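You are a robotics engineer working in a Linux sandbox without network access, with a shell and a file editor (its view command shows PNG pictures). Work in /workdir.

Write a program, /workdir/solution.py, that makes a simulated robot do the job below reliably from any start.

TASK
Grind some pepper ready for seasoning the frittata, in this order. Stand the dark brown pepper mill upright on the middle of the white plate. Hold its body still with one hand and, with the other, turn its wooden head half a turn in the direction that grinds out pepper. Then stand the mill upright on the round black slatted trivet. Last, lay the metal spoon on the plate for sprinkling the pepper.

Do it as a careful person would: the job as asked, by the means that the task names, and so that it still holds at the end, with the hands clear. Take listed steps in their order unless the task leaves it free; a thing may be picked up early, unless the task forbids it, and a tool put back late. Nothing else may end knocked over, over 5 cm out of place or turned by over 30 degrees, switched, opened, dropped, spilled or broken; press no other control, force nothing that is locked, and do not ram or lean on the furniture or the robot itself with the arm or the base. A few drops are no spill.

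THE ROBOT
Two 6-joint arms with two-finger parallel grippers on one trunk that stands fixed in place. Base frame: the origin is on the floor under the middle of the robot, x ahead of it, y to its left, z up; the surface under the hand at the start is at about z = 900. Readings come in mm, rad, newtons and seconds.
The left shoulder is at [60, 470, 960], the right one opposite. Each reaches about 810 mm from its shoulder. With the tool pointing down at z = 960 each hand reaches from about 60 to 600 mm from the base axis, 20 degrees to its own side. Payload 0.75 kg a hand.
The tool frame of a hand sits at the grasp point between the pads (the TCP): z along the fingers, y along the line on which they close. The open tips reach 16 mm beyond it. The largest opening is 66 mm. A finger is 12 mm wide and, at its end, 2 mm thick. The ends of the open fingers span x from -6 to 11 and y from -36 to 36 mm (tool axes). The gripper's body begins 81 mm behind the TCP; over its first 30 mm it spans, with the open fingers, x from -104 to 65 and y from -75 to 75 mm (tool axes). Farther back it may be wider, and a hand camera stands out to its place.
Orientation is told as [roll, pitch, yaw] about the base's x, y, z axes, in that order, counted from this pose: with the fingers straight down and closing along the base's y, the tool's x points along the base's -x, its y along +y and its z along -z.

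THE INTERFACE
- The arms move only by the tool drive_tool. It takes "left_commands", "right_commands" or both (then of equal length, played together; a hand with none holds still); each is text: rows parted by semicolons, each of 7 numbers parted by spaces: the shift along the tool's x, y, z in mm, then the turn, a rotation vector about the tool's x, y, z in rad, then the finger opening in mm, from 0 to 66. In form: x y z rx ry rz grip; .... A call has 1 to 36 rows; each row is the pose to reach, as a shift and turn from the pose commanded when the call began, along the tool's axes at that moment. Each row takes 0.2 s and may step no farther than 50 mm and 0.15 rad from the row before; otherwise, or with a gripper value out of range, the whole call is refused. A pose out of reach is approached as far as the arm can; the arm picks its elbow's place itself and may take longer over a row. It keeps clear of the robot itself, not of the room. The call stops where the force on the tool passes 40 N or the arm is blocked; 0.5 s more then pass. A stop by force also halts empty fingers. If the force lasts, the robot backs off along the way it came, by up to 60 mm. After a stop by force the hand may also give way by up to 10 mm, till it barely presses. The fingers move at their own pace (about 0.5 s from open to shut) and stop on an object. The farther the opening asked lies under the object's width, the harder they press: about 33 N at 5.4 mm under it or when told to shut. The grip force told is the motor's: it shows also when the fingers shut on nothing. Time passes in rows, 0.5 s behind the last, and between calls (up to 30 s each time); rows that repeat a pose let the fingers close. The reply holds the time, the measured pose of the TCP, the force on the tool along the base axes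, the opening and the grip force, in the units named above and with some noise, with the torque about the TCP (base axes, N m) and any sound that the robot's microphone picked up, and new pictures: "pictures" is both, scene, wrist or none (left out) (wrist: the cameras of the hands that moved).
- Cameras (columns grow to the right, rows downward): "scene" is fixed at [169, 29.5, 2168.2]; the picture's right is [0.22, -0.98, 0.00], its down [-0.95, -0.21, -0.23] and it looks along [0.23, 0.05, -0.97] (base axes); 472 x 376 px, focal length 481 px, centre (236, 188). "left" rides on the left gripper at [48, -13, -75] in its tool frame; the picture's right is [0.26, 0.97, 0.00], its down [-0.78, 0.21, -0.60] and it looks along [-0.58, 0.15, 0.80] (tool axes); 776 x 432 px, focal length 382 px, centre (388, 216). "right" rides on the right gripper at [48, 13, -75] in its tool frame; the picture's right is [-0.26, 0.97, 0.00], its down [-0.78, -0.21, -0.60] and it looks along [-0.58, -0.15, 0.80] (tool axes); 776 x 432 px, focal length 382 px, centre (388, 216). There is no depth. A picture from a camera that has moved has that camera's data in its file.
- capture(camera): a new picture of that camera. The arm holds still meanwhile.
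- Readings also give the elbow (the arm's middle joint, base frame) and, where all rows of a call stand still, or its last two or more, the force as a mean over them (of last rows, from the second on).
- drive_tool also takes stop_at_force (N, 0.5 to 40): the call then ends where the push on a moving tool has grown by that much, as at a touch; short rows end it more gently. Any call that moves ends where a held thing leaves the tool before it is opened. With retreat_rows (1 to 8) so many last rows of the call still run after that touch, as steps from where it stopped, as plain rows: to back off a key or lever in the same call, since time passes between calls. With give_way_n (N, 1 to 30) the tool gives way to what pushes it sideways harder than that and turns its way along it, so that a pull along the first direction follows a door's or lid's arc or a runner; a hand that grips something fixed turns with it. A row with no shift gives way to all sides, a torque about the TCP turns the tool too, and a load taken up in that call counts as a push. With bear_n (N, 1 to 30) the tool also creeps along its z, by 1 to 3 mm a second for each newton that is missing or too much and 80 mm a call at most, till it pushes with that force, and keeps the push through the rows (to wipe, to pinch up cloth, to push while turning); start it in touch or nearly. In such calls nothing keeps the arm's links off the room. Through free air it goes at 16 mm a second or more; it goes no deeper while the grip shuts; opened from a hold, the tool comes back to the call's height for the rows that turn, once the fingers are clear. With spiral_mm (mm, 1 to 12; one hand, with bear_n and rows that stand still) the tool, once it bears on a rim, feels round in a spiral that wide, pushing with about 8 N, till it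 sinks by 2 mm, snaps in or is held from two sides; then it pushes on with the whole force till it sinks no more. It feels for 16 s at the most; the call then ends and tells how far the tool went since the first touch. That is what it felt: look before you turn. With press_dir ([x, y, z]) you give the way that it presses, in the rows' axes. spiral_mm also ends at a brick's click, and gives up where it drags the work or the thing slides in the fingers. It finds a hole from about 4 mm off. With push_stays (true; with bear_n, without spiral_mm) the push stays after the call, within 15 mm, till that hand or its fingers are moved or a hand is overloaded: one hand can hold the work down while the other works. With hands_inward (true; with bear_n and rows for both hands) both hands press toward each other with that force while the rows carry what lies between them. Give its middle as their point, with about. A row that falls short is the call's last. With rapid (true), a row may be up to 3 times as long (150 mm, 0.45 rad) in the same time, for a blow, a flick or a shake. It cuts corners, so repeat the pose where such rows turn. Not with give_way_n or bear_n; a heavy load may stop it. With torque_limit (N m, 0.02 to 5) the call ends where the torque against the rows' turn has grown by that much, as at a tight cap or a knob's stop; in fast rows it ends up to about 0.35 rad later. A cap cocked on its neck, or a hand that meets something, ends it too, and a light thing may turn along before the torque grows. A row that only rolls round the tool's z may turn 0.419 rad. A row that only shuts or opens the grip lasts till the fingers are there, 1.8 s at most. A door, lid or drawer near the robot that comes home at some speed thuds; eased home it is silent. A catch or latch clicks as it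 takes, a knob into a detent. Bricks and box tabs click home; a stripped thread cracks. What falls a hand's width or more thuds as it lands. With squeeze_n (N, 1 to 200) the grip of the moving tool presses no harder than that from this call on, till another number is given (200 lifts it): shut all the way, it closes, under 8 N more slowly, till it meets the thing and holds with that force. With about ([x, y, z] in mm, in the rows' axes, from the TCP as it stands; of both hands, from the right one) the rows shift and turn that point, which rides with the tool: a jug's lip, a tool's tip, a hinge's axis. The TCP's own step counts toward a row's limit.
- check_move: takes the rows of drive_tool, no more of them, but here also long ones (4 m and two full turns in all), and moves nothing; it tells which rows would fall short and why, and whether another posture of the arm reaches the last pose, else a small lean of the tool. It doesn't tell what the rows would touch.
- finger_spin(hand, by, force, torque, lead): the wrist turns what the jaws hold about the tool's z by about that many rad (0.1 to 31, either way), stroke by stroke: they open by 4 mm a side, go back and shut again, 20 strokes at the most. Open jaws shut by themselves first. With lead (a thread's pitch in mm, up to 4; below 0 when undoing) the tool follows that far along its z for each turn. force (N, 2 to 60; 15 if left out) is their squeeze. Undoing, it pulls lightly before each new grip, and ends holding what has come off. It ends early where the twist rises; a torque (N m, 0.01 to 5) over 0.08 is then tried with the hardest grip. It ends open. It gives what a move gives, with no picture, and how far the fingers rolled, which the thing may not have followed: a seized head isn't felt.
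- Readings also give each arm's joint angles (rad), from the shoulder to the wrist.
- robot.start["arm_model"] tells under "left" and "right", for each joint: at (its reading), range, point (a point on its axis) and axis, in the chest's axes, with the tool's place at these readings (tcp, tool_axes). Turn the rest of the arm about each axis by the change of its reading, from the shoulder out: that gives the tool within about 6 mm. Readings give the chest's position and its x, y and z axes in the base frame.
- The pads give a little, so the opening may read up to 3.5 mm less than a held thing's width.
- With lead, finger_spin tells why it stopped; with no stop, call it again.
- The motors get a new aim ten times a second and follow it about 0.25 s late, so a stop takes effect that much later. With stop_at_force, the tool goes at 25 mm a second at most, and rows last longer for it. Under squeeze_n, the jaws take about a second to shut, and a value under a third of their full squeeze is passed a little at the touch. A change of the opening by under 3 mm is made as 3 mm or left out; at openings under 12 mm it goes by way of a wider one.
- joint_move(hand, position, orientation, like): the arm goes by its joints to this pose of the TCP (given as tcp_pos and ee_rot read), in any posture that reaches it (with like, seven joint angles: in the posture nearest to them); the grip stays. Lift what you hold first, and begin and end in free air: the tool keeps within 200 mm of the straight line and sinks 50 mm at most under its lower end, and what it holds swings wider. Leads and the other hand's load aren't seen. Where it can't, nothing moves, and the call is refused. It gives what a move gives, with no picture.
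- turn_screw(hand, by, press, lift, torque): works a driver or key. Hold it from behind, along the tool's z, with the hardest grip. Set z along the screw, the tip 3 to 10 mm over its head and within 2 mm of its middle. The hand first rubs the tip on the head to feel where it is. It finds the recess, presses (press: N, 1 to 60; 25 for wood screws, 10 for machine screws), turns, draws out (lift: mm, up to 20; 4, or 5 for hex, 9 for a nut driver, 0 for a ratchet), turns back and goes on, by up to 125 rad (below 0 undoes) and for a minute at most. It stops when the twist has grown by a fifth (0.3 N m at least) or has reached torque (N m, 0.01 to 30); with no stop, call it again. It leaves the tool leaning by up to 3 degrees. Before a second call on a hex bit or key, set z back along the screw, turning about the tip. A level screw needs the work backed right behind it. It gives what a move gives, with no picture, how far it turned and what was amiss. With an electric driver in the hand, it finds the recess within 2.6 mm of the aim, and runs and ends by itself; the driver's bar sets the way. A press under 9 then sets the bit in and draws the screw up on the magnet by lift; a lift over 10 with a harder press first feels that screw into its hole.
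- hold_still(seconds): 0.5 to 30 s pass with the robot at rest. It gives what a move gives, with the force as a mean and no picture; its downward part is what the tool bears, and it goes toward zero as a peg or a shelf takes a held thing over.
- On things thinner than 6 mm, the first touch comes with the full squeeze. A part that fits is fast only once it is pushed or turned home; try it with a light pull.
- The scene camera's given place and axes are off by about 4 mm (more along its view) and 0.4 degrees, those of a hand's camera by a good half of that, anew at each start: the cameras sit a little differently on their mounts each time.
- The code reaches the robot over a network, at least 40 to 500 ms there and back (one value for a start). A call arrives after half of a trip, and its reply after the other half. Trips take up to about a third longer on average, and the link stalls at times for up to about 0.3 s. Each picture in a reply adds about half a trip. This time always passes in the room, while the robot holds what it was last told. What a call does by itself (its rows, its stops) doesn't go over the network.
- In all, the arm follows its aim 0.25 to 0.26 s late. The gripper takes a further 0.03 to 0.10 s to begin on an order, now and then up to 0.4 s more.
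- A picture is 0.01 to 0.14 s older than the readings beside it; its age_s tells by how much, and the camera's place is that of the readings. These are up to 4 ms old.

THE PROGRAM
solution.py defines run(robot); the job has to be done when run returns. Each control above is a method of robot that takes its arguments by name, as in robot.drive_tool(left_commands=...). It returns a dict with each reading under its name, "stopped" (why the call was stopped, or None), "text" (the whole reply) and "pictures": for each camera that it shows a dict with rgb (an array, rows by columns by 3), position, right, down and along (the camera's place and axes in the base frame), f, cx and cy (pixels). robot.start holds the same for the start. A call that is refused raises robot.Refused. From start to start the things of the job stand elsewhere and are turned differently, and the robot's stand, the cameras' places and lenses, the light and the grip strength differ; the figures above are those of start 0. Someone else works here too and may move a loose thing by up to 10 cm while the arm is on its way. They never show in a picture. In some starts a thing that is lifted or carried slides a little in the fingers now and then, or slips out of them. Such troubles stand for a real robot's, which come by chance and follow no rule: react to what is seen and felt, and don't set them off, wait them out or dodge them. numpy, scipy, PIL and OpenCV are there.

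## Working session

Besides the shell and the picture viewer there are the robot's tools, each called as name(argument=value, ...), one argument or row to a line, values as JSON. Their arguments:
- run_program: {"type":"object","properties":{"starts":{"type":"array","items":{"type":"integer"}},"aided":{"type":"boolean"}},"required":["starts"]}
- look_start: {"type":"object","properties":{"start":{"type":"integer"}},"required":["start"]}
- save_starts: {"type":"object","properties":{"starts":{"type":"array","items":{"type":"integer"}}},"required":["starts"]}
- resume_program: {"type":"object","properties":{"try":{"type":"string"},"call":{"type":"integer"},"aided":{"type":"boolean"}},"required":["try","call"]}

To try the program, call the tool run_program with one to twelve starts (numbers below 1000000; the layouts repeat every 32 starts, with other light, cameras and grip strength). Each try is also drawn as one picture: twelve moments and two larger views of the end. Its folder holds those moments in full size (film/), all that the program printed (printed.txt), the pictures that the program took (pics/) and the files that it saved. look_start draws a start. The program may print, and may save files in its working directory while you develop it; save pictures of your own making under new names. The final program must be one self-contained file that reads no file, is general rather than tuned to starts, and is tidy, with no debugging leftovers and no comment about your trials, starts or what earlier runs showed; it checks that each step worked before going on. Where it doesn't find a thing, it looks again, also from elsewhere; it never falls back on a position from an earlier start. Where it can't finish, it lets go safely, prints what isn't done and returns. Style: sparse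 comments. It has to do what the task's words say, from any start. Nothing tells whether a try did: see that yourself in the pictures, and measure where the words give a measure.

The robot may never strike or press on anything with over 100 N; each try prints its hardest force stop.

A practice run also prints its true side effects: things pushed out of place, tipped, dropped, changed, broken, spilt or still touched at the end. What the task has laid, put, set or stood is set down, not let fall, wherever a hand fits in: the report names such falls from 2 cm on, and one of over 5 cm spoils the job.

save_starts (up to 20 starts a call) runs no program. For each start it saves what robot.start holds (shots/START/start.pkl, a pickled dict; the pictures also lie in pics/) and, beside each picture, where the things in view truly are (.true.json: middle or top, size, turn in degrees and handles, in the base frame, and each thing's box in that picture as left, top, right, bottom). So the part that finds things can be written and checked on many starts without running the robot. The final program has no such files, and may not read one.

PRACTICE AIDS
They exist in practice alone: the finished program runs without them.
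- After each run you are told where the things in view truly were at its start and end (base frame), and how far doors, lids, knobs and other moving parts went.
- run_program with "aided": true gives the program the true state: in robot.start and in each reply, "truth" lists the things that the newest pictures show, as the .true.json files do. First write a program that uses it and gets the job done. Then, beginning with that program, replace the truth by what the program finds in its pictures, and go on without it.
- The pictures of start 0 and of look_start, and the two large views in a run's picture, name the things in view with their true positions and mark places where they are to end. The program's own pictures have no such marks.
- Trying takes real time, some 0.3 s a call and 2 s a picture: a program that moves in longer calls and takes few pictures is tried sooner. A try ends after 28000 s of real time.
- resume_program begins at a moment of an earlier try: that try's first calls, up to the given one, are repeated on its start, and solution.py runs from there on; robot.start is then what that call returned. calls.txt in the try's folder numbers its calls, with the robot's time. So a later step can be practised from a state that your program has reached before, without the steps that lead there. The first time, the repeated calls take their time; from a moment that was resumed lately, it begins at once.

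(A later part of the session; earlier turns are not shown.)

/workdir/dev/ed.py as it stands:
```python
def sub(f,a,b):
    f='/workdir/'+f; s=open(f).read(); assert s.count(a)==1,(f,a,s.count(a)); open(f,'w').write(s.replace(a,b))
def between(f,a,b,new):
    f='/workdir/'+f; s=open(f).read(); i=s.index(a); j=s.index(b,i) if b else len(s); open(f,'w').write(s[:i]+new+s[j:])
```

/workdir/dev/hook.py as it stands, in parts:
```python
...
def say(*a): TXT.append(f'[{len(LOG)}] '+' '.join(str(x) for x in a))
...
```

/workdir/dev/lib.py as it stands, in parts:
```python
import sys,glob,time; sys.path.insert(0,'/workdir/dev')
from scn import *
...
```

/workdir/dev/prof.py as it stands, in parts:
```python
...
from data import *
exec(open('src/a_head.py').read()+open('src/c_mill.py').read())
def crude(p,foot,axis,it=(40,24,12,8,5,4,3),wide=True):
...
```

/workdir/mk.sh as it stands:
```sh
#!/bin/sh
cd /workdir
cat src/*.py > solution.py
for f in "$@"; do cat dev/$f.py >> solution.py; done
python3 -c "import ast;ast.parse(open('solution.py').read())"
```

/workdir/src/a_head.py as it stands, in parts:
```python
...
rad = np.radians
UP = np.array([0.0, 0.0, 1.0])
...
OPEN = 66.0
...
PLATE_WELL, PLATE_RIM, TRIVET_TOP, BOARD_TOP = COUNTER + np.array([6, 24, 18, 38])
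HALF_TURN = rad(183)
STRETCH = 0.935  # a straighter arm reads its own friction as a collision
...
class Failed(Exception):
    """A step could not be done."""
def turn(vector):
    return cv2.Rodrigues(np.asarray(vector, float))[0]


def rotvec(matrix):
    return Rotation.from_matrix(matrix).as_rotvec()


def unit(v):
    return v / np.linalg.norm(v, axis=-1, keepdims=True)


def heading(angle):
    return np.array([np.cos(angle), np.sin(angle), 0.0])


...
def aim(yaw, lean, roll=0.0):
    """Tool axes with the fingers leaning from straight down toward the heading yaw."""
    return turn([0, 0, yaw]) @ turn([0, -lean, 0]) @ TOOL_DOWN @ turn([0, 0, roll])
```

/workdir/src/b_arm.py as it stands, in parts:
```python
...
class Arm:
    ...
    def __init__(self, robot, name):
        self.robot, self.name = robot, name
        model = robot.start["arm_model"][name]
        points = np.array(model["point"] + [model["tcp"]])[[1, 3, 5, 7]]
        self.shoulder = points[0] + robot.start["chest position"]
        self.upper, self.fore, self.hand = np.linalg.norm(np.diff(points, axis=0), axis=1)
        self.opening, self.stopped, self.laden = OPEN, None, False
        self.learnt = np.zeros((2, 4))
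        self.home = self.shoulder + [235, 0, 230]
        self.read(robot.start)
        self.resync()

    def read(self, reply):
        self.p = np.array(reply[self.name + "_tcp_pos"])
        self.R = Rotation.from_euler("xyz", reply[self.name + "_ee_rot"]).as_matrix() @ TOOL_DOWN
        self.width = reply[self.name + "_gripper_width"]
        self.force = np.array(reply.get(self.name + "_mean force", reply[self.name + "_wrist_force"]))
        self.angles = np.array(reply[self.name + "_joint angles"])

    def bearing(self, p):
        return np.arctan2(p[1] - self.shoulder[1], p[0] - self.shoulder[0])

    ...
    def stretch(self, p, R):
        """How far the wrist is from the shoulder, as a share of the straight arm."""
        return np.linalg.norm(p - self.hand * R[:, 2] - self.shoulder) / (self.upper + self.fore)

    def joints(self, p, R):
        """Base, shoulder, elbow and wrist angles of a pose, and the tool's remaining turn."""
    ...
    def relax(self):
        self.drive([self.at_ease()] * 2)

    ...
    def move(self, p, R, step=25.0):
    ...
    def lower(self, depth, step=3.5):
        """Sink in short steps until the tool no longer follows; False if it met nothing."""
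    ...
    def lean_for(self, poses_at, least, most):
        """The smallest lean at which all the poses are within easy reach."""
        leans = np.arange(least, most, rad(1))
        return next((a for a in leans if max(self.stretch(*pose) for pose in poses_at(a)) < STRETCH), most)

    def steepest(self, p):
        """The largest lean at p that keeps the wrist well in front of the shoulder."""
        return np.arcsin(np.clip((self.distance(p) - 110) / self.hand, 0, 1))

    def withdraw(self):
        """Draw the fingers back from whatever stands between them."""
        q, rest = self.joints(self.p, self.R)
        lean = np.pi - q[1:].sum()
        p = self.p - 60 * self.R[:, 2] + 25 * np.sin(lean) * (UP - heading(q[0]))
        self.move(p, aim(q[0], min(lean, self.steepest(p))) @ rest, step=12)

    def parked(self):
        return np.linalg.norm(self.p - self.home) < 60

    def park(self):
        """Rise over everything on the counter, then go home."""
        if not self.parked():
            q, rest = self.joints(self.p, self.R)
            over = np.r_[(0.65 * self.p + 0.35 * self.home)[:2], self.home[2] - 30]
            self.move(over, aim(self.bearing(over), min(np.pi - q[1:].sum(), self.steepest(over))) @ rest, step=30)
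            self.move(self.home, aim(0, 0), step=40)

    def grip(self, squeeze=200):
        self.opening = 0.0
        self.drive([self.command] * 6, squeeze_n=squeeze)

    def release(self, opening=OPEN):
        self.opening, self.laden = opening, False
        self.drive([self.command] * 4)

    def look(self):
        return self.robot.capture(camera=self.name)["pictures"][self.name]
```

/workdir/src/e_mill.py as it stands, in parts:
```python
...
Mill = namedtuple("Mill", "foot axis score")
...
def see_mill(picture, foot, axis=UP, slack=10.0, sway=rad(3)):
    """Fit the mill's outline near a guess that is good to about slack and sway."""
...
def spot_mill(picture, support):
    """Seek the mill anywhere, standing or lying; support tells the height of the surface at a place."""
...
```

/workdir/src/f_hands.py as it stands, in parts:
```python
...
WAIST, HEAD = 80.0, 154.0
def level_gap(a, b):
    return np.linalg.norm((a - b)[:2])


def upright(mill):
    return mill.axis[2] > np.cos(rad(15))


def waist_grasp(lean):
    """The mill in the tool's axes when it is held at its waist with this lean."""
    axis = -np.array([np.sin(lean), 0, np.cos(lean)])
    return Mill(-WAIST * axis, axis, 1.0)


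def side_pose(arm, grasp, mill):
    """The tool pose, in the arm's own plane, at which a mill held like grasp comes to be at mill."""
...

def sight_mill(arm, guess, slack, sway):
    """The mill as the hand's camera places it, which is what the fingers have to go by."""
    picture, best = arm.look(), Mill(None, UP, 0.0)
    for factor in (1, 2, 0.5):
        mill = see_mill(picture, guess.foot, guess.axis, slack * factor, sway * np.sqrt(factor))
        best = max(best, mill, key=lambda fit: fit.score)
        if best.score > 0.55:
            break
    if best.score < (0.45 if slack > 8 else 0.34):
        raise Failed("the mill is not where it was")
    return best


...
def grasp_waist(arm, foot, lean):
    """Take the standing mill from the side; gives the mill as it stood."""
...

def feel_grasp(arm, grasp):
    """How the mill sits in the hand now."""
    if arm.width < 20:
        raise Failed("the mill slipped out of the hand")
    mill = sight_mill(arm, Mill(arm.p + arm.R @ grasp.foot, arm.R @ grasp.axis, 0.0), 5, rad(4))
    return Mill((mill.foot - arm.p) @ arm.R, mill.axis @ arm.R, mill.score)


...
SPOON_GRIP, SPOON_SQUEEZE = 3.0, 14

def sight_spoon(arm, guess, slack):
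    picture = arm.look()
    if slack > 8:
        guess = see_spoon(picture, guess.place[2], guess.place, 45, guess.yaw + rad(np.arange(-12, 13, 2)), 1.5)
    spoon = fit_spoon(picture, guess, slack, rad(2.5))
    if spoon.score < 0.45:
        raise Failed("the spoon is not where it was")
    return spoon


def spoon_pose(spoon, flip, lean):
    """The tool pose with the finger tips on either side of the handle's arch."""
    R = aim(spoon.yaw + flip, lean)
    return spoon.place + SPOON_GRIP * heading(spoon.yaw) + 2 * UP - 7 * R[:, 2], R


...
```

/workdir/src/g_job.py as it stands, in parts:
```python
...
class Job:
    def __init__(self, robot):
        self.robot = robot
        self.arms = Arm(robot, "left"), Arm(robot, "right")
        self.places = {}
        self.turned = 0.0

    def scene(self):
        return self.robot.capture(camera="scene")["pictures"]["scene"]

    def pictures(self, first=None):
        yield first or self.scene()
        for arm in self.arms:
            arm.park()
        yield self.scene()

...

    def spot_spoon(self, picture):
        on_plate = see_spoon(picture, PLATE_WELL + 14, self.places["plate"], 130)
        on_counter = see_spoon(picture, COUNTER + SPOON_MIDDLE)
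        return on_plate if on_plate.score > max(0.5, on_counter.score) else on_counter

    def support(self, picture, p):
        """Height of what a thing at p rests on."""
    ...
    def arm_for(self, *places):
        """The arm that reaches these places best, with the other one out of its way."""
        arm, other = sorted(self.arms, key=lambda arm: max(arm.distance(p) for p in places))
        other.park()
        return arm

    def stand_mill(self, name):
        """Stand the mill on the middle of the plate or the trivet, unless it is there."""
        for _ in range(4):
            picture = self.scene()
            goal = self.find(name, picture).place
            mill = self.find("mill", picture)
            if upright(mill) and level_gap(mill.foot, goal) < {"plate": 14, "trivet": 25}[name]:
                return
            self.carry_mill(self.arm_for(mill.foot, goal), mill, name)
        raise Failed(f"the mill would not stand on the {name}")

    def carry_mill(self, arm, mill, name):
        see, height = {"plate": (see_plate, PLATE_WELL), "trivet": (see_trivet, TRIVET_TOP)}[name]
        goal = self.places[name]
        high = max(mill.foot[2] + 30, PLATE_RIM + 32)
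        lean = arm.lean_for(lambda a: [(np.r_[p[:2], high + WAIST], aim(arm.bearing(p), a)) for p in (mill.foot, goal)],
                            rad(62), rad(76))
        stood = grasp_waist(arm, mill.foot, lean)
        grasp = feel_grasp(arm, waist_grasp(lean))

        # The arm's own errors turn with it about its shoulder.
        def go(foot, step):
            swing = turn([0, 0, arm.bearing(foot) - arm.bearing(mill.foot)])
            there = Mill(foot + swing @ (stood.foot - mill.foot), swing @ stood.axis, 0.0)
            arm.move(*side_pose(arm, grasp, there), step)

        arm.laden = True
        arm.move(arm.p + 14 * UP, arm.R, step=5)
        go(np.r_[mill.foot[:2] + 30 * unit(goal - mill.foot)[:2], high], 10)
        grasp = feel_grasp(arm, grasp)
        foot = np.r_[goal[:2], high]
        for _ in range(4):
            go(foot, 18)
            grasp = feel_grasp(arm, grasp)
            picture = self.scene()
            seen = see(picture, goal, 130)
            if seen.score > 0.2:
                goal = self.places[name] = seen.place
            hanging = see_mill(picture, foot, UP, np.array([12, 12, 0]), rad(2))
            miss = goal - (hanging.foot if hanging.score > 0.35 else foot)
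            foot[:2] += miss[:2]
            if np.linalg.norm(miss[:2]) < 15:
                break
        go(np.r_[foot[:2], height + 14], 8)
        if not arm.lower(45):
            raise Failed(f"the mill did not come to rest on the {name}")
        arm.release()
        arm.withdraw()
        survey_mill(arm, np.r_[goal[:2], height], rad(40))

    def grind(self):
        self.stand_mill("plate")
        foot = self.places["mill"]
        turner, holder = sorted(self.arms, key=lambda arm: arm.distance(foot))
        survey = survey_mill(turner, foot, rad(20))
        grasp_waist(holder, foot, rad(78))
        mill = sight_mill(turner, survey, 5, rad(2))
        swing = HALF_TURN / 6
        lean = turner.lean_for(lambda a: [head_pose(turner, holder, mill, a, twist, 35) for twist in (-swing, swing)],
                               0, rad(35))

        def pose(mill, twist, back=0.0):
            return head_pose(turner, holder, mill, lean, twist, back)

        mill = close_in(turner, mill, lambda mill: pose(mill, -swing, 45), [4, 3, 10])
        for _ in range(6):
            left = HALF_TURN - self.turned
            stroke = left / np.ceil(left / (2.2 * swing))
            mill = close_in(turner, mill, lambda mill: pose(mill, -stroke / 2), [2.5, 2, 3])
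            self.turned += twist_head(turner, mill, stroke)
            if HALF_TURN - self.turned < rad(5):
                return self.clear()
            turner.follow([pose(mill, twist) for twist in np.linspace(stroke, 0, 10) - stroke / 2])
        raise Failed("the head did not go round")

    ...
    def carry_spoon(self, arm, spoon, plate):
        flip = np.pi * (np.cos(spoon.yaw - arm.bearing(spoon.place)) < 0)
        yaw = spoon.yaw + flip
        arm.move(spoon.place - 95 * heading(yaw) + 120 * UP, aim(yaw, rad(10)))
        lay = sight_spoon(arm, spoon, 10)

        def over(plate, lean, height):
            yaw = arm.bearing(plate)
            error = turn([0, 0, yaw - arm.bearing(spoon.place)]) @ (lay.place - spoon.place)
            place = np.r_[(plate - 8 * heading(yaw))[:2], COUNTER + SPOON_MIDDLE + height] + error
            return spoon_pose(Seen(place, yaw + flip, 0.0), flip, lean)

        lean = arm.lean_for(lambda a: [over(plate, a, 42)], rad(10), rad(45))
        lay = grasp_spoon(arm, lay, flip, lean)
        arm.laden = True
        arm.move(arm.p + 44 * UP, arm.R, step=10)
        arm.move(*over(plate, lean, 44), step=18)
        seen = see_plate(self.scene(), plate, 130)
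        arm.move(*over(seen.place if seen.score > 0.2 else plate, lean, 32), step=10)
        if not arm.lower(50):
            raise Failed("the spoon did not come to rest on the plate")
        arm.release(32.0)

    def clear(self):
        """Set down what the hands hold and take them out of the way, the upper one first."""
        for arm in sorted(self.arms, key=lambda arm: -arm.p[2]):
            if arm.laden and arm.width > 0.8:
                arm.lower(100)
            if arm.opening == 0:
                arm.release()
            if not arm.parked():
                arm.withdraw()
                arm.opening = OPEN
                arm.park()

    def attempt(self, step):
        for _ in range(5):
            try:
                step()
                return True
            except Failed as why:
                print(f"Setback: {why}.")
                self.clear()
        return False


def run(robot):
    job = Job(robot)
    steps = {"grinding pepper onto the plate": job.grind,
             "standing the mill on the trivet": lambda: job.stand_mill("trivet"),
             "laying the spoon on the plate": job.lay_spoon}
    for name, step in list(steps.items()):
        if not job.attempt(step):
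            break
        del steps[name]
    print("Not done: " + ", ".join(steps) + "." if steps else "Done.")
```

View /workdir/view/a.png

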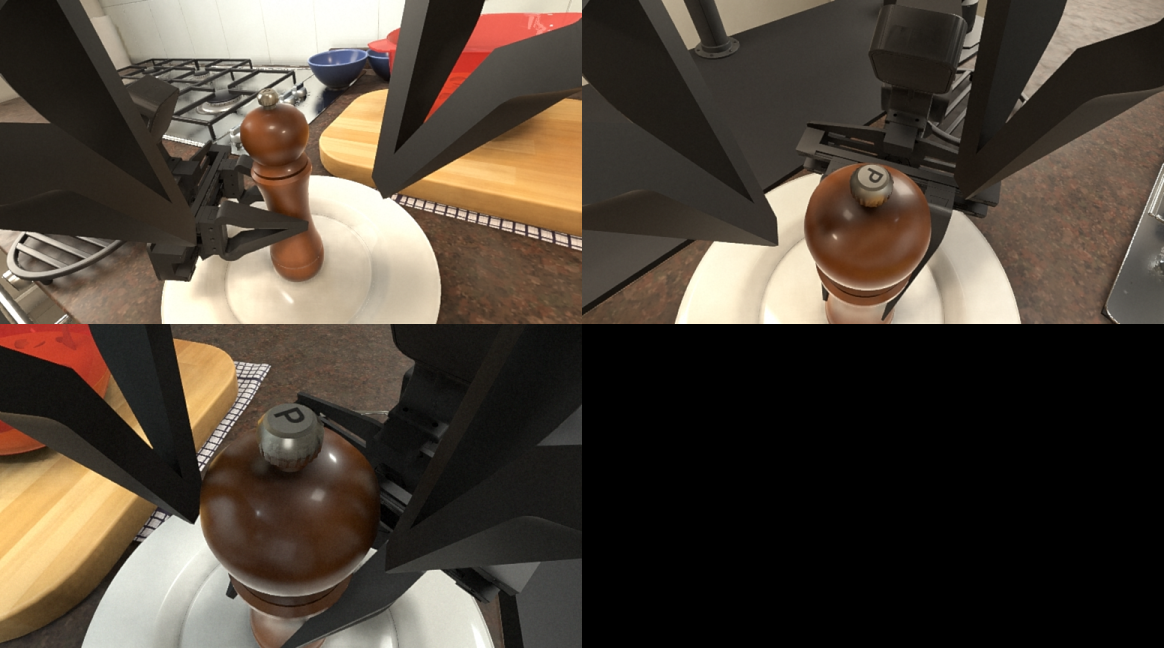

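```bash
cd /workdir && python3 - <<'EOF'
import sys; sys.path.insert(0,'/workdir/dev')
from ed import *
sub('src/a_head.py','rad(183)','rad(185)')
between('src/b_arm.py','    def withdraw','    def parked','''    def withdraw(self):
        """Draw the fingers back from whatever stands between them."""
        for most in (0, 25):
            q, rest = self.joints(self.p, self.R)
            lean, out = np.pi - q[1:].sum(), heading(q[0])
            p = self.p - 35 * self.R[:, 2] + 12 * abs(np.sin(lean)) * UP - 12 * np.sin(lean) * out
            p = p - out * np.clip(700 * (self.stretch(p, self.R) - STRETCH), 0, most)
            self.move(p, aim(q[0], min(lean, self.steepest(p))) @ rest, step=12)

''')
between('src/f_hands.py','def sight_mill','def feel_grasp','''def sight_mill(arm, guess, slack=4, sway=rad(1.5)):
    """The mill as the hand's camera places it, which is what the fingers have to go by."""
    picture, best = arm.look(), Mill(None, UP, 0.0)
    for factor in (1, 2, 0.5):
        mill = see_mill(picture, guess.foot, guess.axis, slack * factor, sway * np.sqrt(factor))
        best = max(best, mill, key=lambda fit: fit.score)
        if best.score > 0.55:
            break
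    if best.score < (0.45 if slack > 8 else 0.3):
        raise Failed("the mill is not where it was")
    return best


def survey_mill(arm, foot, lean):
    """Look at the whole standing mill from a little way off."""
    yaw = arm.bearing(foot)
    lean = min(lean, arm.steepest(foot - 150 * heading(yaw)))
    drop = rad(54) - lean
    arm.move(foot + 120 * UP - 150 * (np.cos(drop) * heading(yaw) - np.sin(drop) * UP), aim(yaw, lean))
    mill = sight_mill(arm, Mill(foot, UP, 0.0), 14, rad(3.5))
    if not upright(mill):
        raise Failed("the mill is not standing")
    return mill


def close_in(arm, thing, pose_at, leeway, sight=sight_mill):
    """Go to a pose that depends on a thing's place, and correct it by sight."""
    for _ in range(3):
        arm.move(*pose_at(thing), step=12)
        thing = sight(arm, thing)
        p, R = pose_at(thing)
        miss = abs((p - arm.p) @ R) / leeway
        if miss.max() < 1 and np.linalg.norm(rotvec(R.T @ arm.R)) < rad(3):
            break
    if miss.max() > 2.5:
        raise Failed("the hand could not be lined up")
    return thing


def take_waist(arm, mill, pose_at):
    mill = close_in(arm, mill, lambda mill: pose_at(mill, 55), [8, 4, 10])
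    mill = close_in(arm, mill, lambda mill: pose_at(mill, 0), [4, 2.5, 4])
    arm.grip()
    arm.relax()
    if not 30 < arm.width < 48:
        raise Failed("the fingers did not close on the mill's waist")
    return mill


def grasp_standing(arm, foot, lean):
    """Take the standing mill from the side; gives the mill as it stood."""
    def pose_at(mill, back):
        p, R = side_pose(arm, waist_grasp(lean), mill)
        p = p - back * R[:, 2]
        excess = max(0.0, lean - arm.steepest(p)) if back else 0.0
        return p, turn(excess * R[:, 1]) @ R

    return take_waist(arm, survey_mill(arm, foot, rad(55)), pose_at)


def grasp_lying(arm, mill, lean):
    """Take the fallen mill from above, so that it can be swung upright; gives the mill as it lay."""
    def pose_at(mill, back):
        R = aim(np.arctan2(mill.axis[1], mill.axis[0]), lean - np.arccos(mill.axis[2]))
        return mill.foot + WAIST * mill.axis + (3 + back) * UP, R

    p, R = pose_at(mill, 120)
    arm.move(p + 40 * UP, R)
    arm.move(p - 50 * mill.axis, R)
    return take_waist(arm, sight_mill(arm, mill, 14, rad(6)), pose_at)


''')
sub('src/f_hands.py','def sight_spoon(arm, guess, slack):','def sight_spoon(arm, guess, slack=3):')
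between('src/f_hands.py','def spoon_pose',None,'''def spoon_pose(spoon, flip, lean, above=0.0):
    """The tool pose with the finger tips on either side of the handle's arch."""
    R = aim(spoon.yaw + flip, lean)
    return spoon.place + SPOON_GRIP * heading(spoon.yaw) + (2 + above) * UP - 7 * R[:, 2], R


def grasp_spoon(arm, spoon, flip, lean):
    """Take the spoon, leaning along it; gives the spoon as it lay."""
    yaw = spoon.yaw + flip
    arm.move(spoon.place - (100 if flip else 40) * heading(yaw) + 55 * UP, aim(yaw, lean))
    spoon = sight_spoon(arm, spoon, 6)
    arm.opening = 32.0
    spoon = close_in(arm, spoon, lambda spoon: spoon_pose(spoon, flip, lean, 18), [6, 2.5, 8], sight_spoon)
    if not arm.lower(45):
        raise Failed("the fingers did not get down to the spoon")
    arm.grip(SPOON_SQUEEZE)
    if not 1.5 < arm.width < 16:
        raise Failed("the fingers did not close on the spoon's handle")
    return spoon


''')
between('src/g_job.py','    def pictures','    def spot_spoon','''    def pictures(self, first):
        """Views of the counter: the scene camera's, the same with the arms swung aside, then the hands'."""
        yield first
        self.clear()
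        for arm in self.arms:
            side = np.sign(arm.shoulder[1]) * rad(70)
            arm.move(arm.shoulder + turn([0, 0, side]) @ (arm.home - arm.shoulder), aim(side, 0), step=40)
        picture = self.scene()
        for arm in self.arms:
            arm.move(arm.home, aim(0, 0), step=40)
        yield picture
        for arm in self.arms:
            for share in (0.9, 0.3):
                arm.move(arm.home * [0.9, share, 1], aim(0, -rad(5)), step=40)
                picture = arm.look()
                arm.move(arm.home, aim(0, 0), step=40)
                yield picture

    def find(self, name, picture):
        see, least = {"plate": (see_plate, 0.35), "trivet": (see_trivet, 0.35), "spoon": (self.spot_spoon, 0.4),
                      "mill": (lambda picture: spot_mill(picture, lambda p: self.support(picture, p)), 0.4)}[name]
        for picture in self.pictures(picture):
            found = see(picture)
            if found.score > least and sum(level_gap(found[0], p) < 5 for p in self.empty) < 2:
                self.places[name] = found[0]
                return found
        raise Failed(f"the {name} was not found")

''')
sub('src/g_job.py','''        self.places = {}
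''','''        self.places, self.empty = {}, []
''')
between('src/g_job.py','    def carry_mill','        for _ in range(4):\n            go(foot, 18)','''    def carry_mill(self, arm, mill, name):
        see, height = {"plate": (see_plate, PLATE_WELL), "trivet": (see_trivet, TRIVET_TOP)}[name]
        goal = self.places[name]
        foot = np.r_[goal[:2], PLATE_RIM + 30]
        lifted = np.r_[mill.foot[:2] + 30 * unit(goal - mill.foot)[:2], max(mill.foot[2] + 30, foot[2])]
        lean = arm.lean_for(lambda a: [(p + WAIST * UP, aim(arm.bearing(p), a)) for p in (mill.foot, lifted, foot)],
                            rad(62 if upright(mill) else 70), rad(76))
        seen = grasp_standing(arm, mill.foot, lean) if upright(mill) else grasp_lying(arm, mill, lean)
        error, plumb = seen.foot - mill.foot, seen.axis if upright(mill) else UP
        grasp = feel_grasp(arm, waist_grasp(lean))

        # The arm's own errors turn with it about its shoulder.
        def pose(foot):
            swing = turn([0, 0, arm.bearing(foot) - arm.bearing(mill.foot)])
            return side_pose(arm, grasp, Mill(foot + swing @ error, swing @ plumb, 0.0))

        arm.laden = True
        arm.move(arm.p + 14 * UP, arm.R, step=5)
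        if upright(mill):
            arm.move(*pose(lifted), step=10)
        else:
            arm.move(np.r_[arm.p[:2], foot[2] + WAIST + 20], arm.R, step=15)
            p, R = pose(foot + 20 * UP)
            arm.move((p + arm.p) / 2, arm.R, step=15)
            arm.move(p, R, step=10)
        grasp = feel_grasp(arm, grasp)
''')
s=open('src/g_job.py').read()
s=s.replace('go(foot, 18)','arm.move(*pose(foot), step=18)').replace('go(np.r_[foot[:2], height + 14], 8)','arm.move(*pose(np.r_[foot[:2], height + 14]), step=8)').replace('grasp_waist(holder','grasp_standing(holder')
s=s.replace('''        mill = close_in(turner, mill, lambda mill: pose(mill, -swing, 45), [4, 3, 10])
''','''        # The fingers pass on either side of the nut, and only then turn round it.
        turner.move(pose(mill, 0, 48)[0], aim(turner.bearing(foot), lean))
        mill = close_in(turner, mill, lambda mill: pose(mill, -swing, 45), [4, 3, 10])
''')
open('src/g_job.py','w').write(s)
between('src/g_job.py','    def clear',None,'''    def clear(self):
        """Set down what the hands hold and take them out of the way, the upper one first."""
        for arm in sorted(self.arms, key=lambda arm: -arm.p[2]):
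            if arm.laden and arm.width > 1:
                arm.lower(120)
            if arm.opening == 0:
                arm.release()
            if not arm.parked():
                arm.withdraw()
                arm.opening = OPEN
                arm.park()

    def attempt(self, step, tries=5):
        for _ in range(tries):
            try:
                step()
                return True
            except (Failed, self.robot.Refused) as why:
                print(f"Setback: {why}.")
                if step != self.clear:
                    self.attempt(self.clear, 3)
        return False


def run(robot):
    job = Job(robot)
    steps = [("grinding pepper over the plate", job.grind),
             ("standing the mill on the trivet", lambda: job.stand_mill("trivet")),
             ("laying the spoon on the plate", job.lay_spoon),
             ("checking that the mill still stands on the trivet", lambda: job.stand_mill("trivet")),
             ("taking the hands away", job.clear)]
    while steps and job.attempt(steps[0][1]):
        steps.pop(0)
    print("Not done: " + "; ".join(name for name, _ in steps) + "." if steps else "Done.")
''')
sub('src/g_job.py','''        lay = sight_spoon(arm, spoon, 10)
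''','''        self.empty.append(spoon.place)
        lay = sight_spoon(arm, spoon, 10)
        self.empty.pop()
''')
EOF
cat > dev/x_topple.py <<'EOF'
_run0=_run
def _run(robot):
    job=Job(robot); pic=job.scene(); plate=job.find('plate',pic).place; mill=job.find('mill',pic)
    k=int(robot.start['pictures']['scene']['position'][0])%4
    arm=job.arm_for(mill.foot,plate)
    stood=grasp_standing(arm,mill.foot,rad(62))
    arm.move(arm.p+35*UP,arm.R,step=8)
    d=unit(plate-mill.foot)[:2]
    spot,tilt=[(plate[:2]-110*d,(0,-25)),(plate[:2]-20*d,(28,0)),(plate[:2]+[30,190*np.sign(arm.shoulder[1])],(0,-28)),(plate[:2]-30*d,(-28,15))][k]
    p=np.r_[spot,1045]
    arm.move(p,aim(arm.bearing(p),rad(62+tilt[1]),rad(tilt[0])),step=12)
    arm.release(); robot.hold_still(seconds=4); job.clear(); say('DROPPED',k)
    robot.start=dict(robot.start,**robot.last)
    _run0(robot)
EOF
./mk.sh hook x_topple
```

```text
(no output)
```

run_program(
  starts=[0,1,3,5],
  aided=true,
)

```text
start 0: the program ran to its end; ended at 332 s after 180 calls; force stops 0; side effects: none; picture: runs/017_start0/film.png
truly, at the start (base frame, mm): pepper mill middle [592.0, 68.0, 1001.0], turned -90.0 degrees; dinner plate middle [356.0, 43.0, 912.0], turned 77.0 degrees; pepper mill head middle [592.0, 68.0, 1090.0], turned to 0.0 degrees (shut 0.0, open 360.0); trivet top [425.0, 410.0, 918.0], turned 134.0 degrees; spoon middle [346.0, -273.0, 909.0], turned 67.0 degrees; trivet middle [425.0, 410.0, 909.0], turned 134.0 degrees; salt mill head middle [630.0, -510.0, 1052.0], turned to 0.0 degrees (shut 0.0, open 360.0); oven temperature dial middle [219.0, 530.0, 796.0], turned to 0.0 degrees (shut 0.0, open 260.0); salt mill middle [630.0, -510.0, 963.0], turned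 -90.0 degrees; back left burner knob middle [598.0, 308.0, 917.0], turned to 0.0 degrees (shut 0.0, open 180.0)
truly, at the end (base frame, mm): pepper mill middle [421.0, 406.0, 981.0], turned -76.0 degrees; dinner plate middle [356.0, 43.0, 912.0], turned 77.0 degrees; pepper mill head middle [421.0, 406.0, 1070.0], turned to 185.5 degrees (shut 0.0, open 360.0); trivet top [425.0, 410.0, 918.0], turned 134.0 degrees; spoon middle [345.0, 33.0, 921.0], turned 63.0 degrees; pepper mill nut middle [421.0, 406.0, 1102.0], turned to 0.0 degrees (shut 0.0, open 180.0); trivet middle [425.0, 410.0, 909.0], turned 134.0 degrees; salt mill nut middle [630.0, -510.0, 1084.0], turned to 0.0 degrees (shut 0.0, open 180.0); salt mill head middle [630.0, -510.0, 1052.0], turned to 0.0 degrees (shut 0.0, open 360.0); oven temperature dial middle [219.0, 530.0, 796.0], turned to 0.0 degrees (shut 0.0, open 260.0); salt mill middle [630.0, -510.0, 963.0], turned -90.0 degrees; back left burner knob middle [598.0, 308.0, 917.0], turned to 0.0 degrees (shut 0.0, open 180.0)
truly, parts that move: pepper mill head turns from 0 (shut) to 360 (open) degrees: 0 at the start, 0 to 185.5 on the way, 185.5 at the end; salt mill head turns from 0 (shut) to 360 (open) degrees: 0 at the start, 0 to 0 on the way, 0 at the end; oven temperature dial turns from 0 (shut) to 260 (open) degrees: 0 at the start, 0 to 0 on the way, 0 at the end; back left burner knob turns from 0 (shut) to 180 (open) degrees: 0 at the start, 0 to 0 on the way, 0 at the end; pepper mill nut turns from 0 (shut) to 180 (open) degrees: 0 at the start, 0 to 0 on the way, 0 at the end; front left burner knob turns from 0 (shut) to 180 (open) degrees: 0 at the start, 0 to 0 on the way, 0 at the end; top drawer unit drawer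 slides from 0 (shut) to 475 (open) mm: 0 at the start, 0 to 0 on the way, 0 at the end; second drawer unit drawer slides from 0 (shut) to 475 (open) mm: 0 at the start, 0 to 0 on the way, 0 at the end
Setback: the spoon is not where it was.
Done.

start 1: the program ran to its end; ended at 223 s after 186 calls; force stops 0; side effects: pepper mill tipped; pepper mill was dropped, not set down; picture: runs/017_start1/film.png
truly, at the start (base frame, mm): pepper mill middle [592.0, 68.0, 1001.0], turned -90.0 degrees; dinner plate middle [357.0, 102.0, 912.0], turned 2.0 degrees; pepper mill head middle [592.0, 68.0, 1090.0], turned to 0.0 degrees (shut 0.0, open 360.0); trivet top [365.0, 407.0, 918.0], turned 40.0 degrees; spoon middle [418.0, -222.0, 909.0], turned -92.0 degrees; trivet middle [365.0, 407.0, 909.0], turned 40.0 degrees; salt mill head middle [630.0, -510.0, 1052.0], turned to 0.0 degrees (shut 0.0, open 360.0); oven temperature dial middle [219.0, 530.0, 796.0], turned to 0.0 degrees (shut 0.0, open 260.0); salt mill middle [630.0, -510.0, 963.0], turned -90.0 degrees; back left burner knob middle [598.0, 308.0, 917.0], turned to 0.0 degrees (shut 0.0, open 180.0)
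truly, at the end (base frame, mm): pepper mill middle [355.0, -43.0, 944.0], turned 68.0 degrees; dinner plate middle [357.0, 102.0, 912.0], turned 2.0 degrees; pepper mill head middle [389.0, -124.0, 928.0], turned to -6.2 degrees (shut 0.0, open 360.0); trivet top [365.0, 407.0, 918.0], turned 40.0 degrees; spoon middle [418.0, -222.0, 909.0], turned -92.0 degrees; salt mill head middle [630.0, -510.0, 1052.0], turned to 0.0 degrees (shut 0.0, open 360.0); salt mill middle [630.0, -510.0, 963.0], turned -90.0 degrees; trivet middle [365.0, 407.0, 909.0], turned 40.0 degrees; courgette slice middle [638.0, -53.0, 984.0], turned -23.0 degrees; top drawer unit drawer middle [459.0, 100.0, 769.0], slid to 0.0 (shut 0.0, open 475.0); courgette slice middle [658.0, -15.0, 985.0], turned 151.0 degrees; courgette slice middle [664.0, -83.0, 985.0], turned 156.0 degrees; courgette slice middle [678.0, -49.0, 985.0], turned 138.0 degrees; back left burner knob middle [598.0, 308.0, 917.0], turned to 0.0 degrees (shut 0.0, open 180.0); courgette slice middle [702.0, -7.0, 985.0], turned -57.0 degrees
truly, parts that move: pepper mill head turns from 0 (shut) to 360 (open) degrees: 0 at the start, -6.2 to 0 on the way, -6.2 at the end; salt mill head turns from 0 (shut) to 360 (open) degrees: 0 at the start, 0 to 0 on the way, 0 at the end; oven temperature dial turns from 0 (shut) to 260 (open) degrees: 0 at the start, 0 to 0 on the way, 0 at the end; back left burner knob turns from 0 (shut) to 180 (open) degrees: 0 at the start, 0 to 0 on the way, 0 at the end; pepper mill nut turns from 0 (shut) to 180 (open) degrees: 0 at the start, 0 to 0 on the way, 0 at the end; front left burner knob turns from 0 (shut) to 180 (open) degrees: 0 at the start, 0 to 0 on the way, 0 at the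 end; top drawer unit drawer slides from 0 (shut) to 475 (open) mm: 0 at the start, 0 to 0 on the way, 0 at the end; back middle burner knob turns from 0 (shut) to 180 (open) degrees: 0 at the start, 0 to 0 on the way, 0 at the end
Setback: the left arm cannot reach that far.
Setback: the left arm cannot reach that far.
Setback: the left arm cannot reach that far.
Setback: the left arm cannot reach that far.
Setback: the left arm cannot reach that far.
Setback: the left arm cannot reach that far.
Setback: the left arm cannot reach that far.
Setback: the left arm cannot reach that far.
Setback: the left arm cannot reach that far.
Setback: the left arm cannot reach that far.
Setback: the left arm cannot reach that far.
Setback: the left arm cannot reach that far.
Setback: the left arm cannot reach that far.
Setback: the left arm cannot reach that far.
Setback: the left arm cannot reach that far.
Setback: the left arm cannot reach that far.
Setback: the left arm cannot reach that far.
Setback: the left arm cannot reach that far.
Setback: the left arm cannot reach that far.
Setback: the left arm cannot reach that far.
Not done: grinding pepper over the plate; standing the mill on the trivet; laying the spoon on the plate; checking that the mill still stands on the trivet; taking the hands away.

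start 3: the program ran to its end; ended at 285 s after 144 calls; force stops 0; side effects: none; picture: runs/017_start3/film.png
truly, at the start (base frame, mm): pepper mill middle [592.0, -132.0, 1001.0], turned -90.0 degrees; dinner plate middle [358.0, -212.0, 912.0], turned 90.0 degrees; pepper mill head middle [592.0, -132.0, 1090.0], turned to 0.0 degrees (shut 0.0, open 360.0); trivet top [450.0, 115.0, 918.0], turned -176.0 degrees; spoon middle [362.0, -430.0, 909.0], turned -19.0 degrees; oven temperature dial middle [219.0, 330.0, 796.0], turned to 0.0 degrees (shut 0.0, open 260.0); salt mill head middle [630.0, -710.0, 1052.0], turned to 0.0 degrees (shut 0.0, open 360.0); oven mode dial middle [219.0, 670.0, 796.0], turned to 0.0 degrees (shut 0.0, open 270.0); table fork middle [679.0, -348.0, 1028.0], turned 63.0 degrees; courgette slice middle [638.0, -253.0, 984.0], turned -23.0 degrees; courgette slice middle [664.0, -283.0, 984.0], turned 156.0 degrees; pepper mill nut middle [592.0, -132.0, 1122.0], turned to 0.0 degrees (shut 0.0, open 180.0); front middle burner cap middle [675.0, 550.0, 924.0], turned -90.0 degrees
truly, at the end (base frame, mm): pepper mill middle [451.0, 112.0, 981.0], turned -97.0 degrees; dinner plate middle [355.0, -204.0, 912.0], turned 91.0 degrees; pepper mill head middle [451.0, 112.0, 1070.0], turned to 180.6 degrees (shut 0.0, open 360.0); spoon middle [340.0, -217.0, 921.0], turned 23.0 degrees; pepper mill nut middle [451.0, 112.0, 1102.0], turned to 0.0 degrees (shut 0.0, open 180.0); oven temperature dial middle [219.0, 330.0, 796.0], turned to 0.0 degrees (shut 0.0, open 260.0); salt mill head middle [630.0, -710.0, 1052.0], turned to 0.0 degrees (shut 0.0, open 360.0); table fork middle [679.0, -347.0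, 1027.0], turned 63.0 degrees
truly, parts that move: pepper mill head turns from 0 (shut) to 360 (open) degrees: 0 at the start, 0 to 180.6 on the way, 180.6 at the end; oven temperature dial turns from 0 (shut) to 260 (open) degrees: 0 at the start, 0 to 0 on the way, 0 at the end; salt mill head turns from 0 (shut) to 360 (open) degrees: 0 at the start, 0 to 0 on the way, 0 at the end; oven mode dial turns from 0 (shut) to 270 (open) degrees: 0 at the start, 0 to 0 on the way, 0 at the end; pepper mill nut turns from 0 (shut) to 180 (open) degrees: 0 at the start, 0 to 0 on the way, 0 at the end; top drawer unit drawer slides from 0 (shut) to 475 (open) mm: 0 at the start, 0 to 0 on the way, 0 at the end; back left burner knob turns from 0 (shut) to 180 (open) degrees: 0 at the start, 0 to 0 on the way, 0 at the end; front left burner knob turns from 0 (shut) to 180 (open) degrees: 0 at the start, 0 to 0 on the way, 0 at the end
Done.

start 5: the program ran to its end; ended at 340 s after 192 calls; force stops 0; side effects: none; picture: runs/017_start5/film.png
truly, at the start (base frame, mm): pepper mill middle [592.0, 68.0, 1001.0], turned -90.0 degrees; dinner plate middle [371.0, 34.0, 912.0], turned -8.0 degrees; pepper mill head middle [592.0, 68.0, 1090.0], turned to 0.0 degrees (shut 0.0, open 360.0); trivet top [380.0, 341.0, 918.0], turned -129.0 degrees; spoon middle [399.0, -264.0, 909.0], turned 130.0 degrees; trivet middle [380.0, 341.0, 909.0], turned -129.0 degrees; salt mill head middle [630.0, -510.0, 1052.0], turned to 0.0 degrees (shut 0.0, open 360.0); oven temperature dial middle [219.0, 530.0, 796.0], turned to 0.0 degrees (shut 0.0, open 260.0); salt mill middle [630.0, -510.0, 963.0], turned -90.0 degrees; back left burner knob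 middle [598.0, 308.0, 917.0], turned to 0.0 degrees (shut 0.0, open 180.0)
truly, at the end (base frame, mm): pepper mill middle [378.0, 341.0, 981.0], turned -15.0 degrees; dinner plate middle [371.0, 34.0, 912.0], turned -8.0 degrees; pepper mill head middle [378.0, 341.0, 1070.0], turned to 189.0 degrees (shut 0.0, open 360.0); trivet top [380.0, 341.0, 918.0], turned -129.0 degrees; spoon middle [374.0, 25.0, 922.0], turned -124.0 degrees; pepper mill nut middle [378.0, 341.0, 1102.0], turned to 0.0 degrees (shut 0.0, open 180.0); trivet middle [380.0, 341.0, 909.0], turned -129.0 degrees; salt mill nut middle [630.0, -510.0, 1084.0], turned to 0.0 degrees (shut 0.0, open 180.0); salt mill head middle [630.0, -510.0, 1052.0], turned to 0.0 degrees (shut 0.0, open 360.0); oven temperature dial middle [219.0, 530.0, 796.0], turned to 0.0 degrees (shut 0.0, open 260.0); salt mill middle [630.0, -510.0, 963.0], turned -90.0 degrees; back left burner knob middle [598.0, 308.0, 917.0], turned to 0.0 degrees (shut 0.0, open 180.0)
truly, parts that move: pepper mill head turns from 0 (shut) to 360 (open) degrees: 0 at the start, 0 to 189 on the way, 189 at the end; salt mill head turns from 0 (shut) to 360 (open) degrees: 0 at the start, 0 to 0 on the way, 0 at the end; oven temperature dial turns from 0 (shut) to 260 (open) degrees: 0 at the start, 0 to 0 on the way, 0 at the end; back left burner knob turns from 0 (shut) to 180 (open) degrees: 0 at the start, 0 to 0 on the way, 0 at the end; pepper mill nut turns from 0 (shut) to 180 (open) degrees: 0 at the start, 0 to 0 on the way, 0 at the end; front left burner knob turns from 0 (shut) to 180 (open) degrees: 0 at the start, 0 to 0 on the way, 0 at the end; top drawer unit drawer slides from 0 (shut) to 475 (open) mm: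 0 at the start, 0 to 0 on the way, 0 at the end; back middle burner knob turns from 0 (shut) to 180 (open) degrees: 0 at the start, 0 to 0 on the way, 0 at the end
Setback: the spoon is not where it was.
Done.
```

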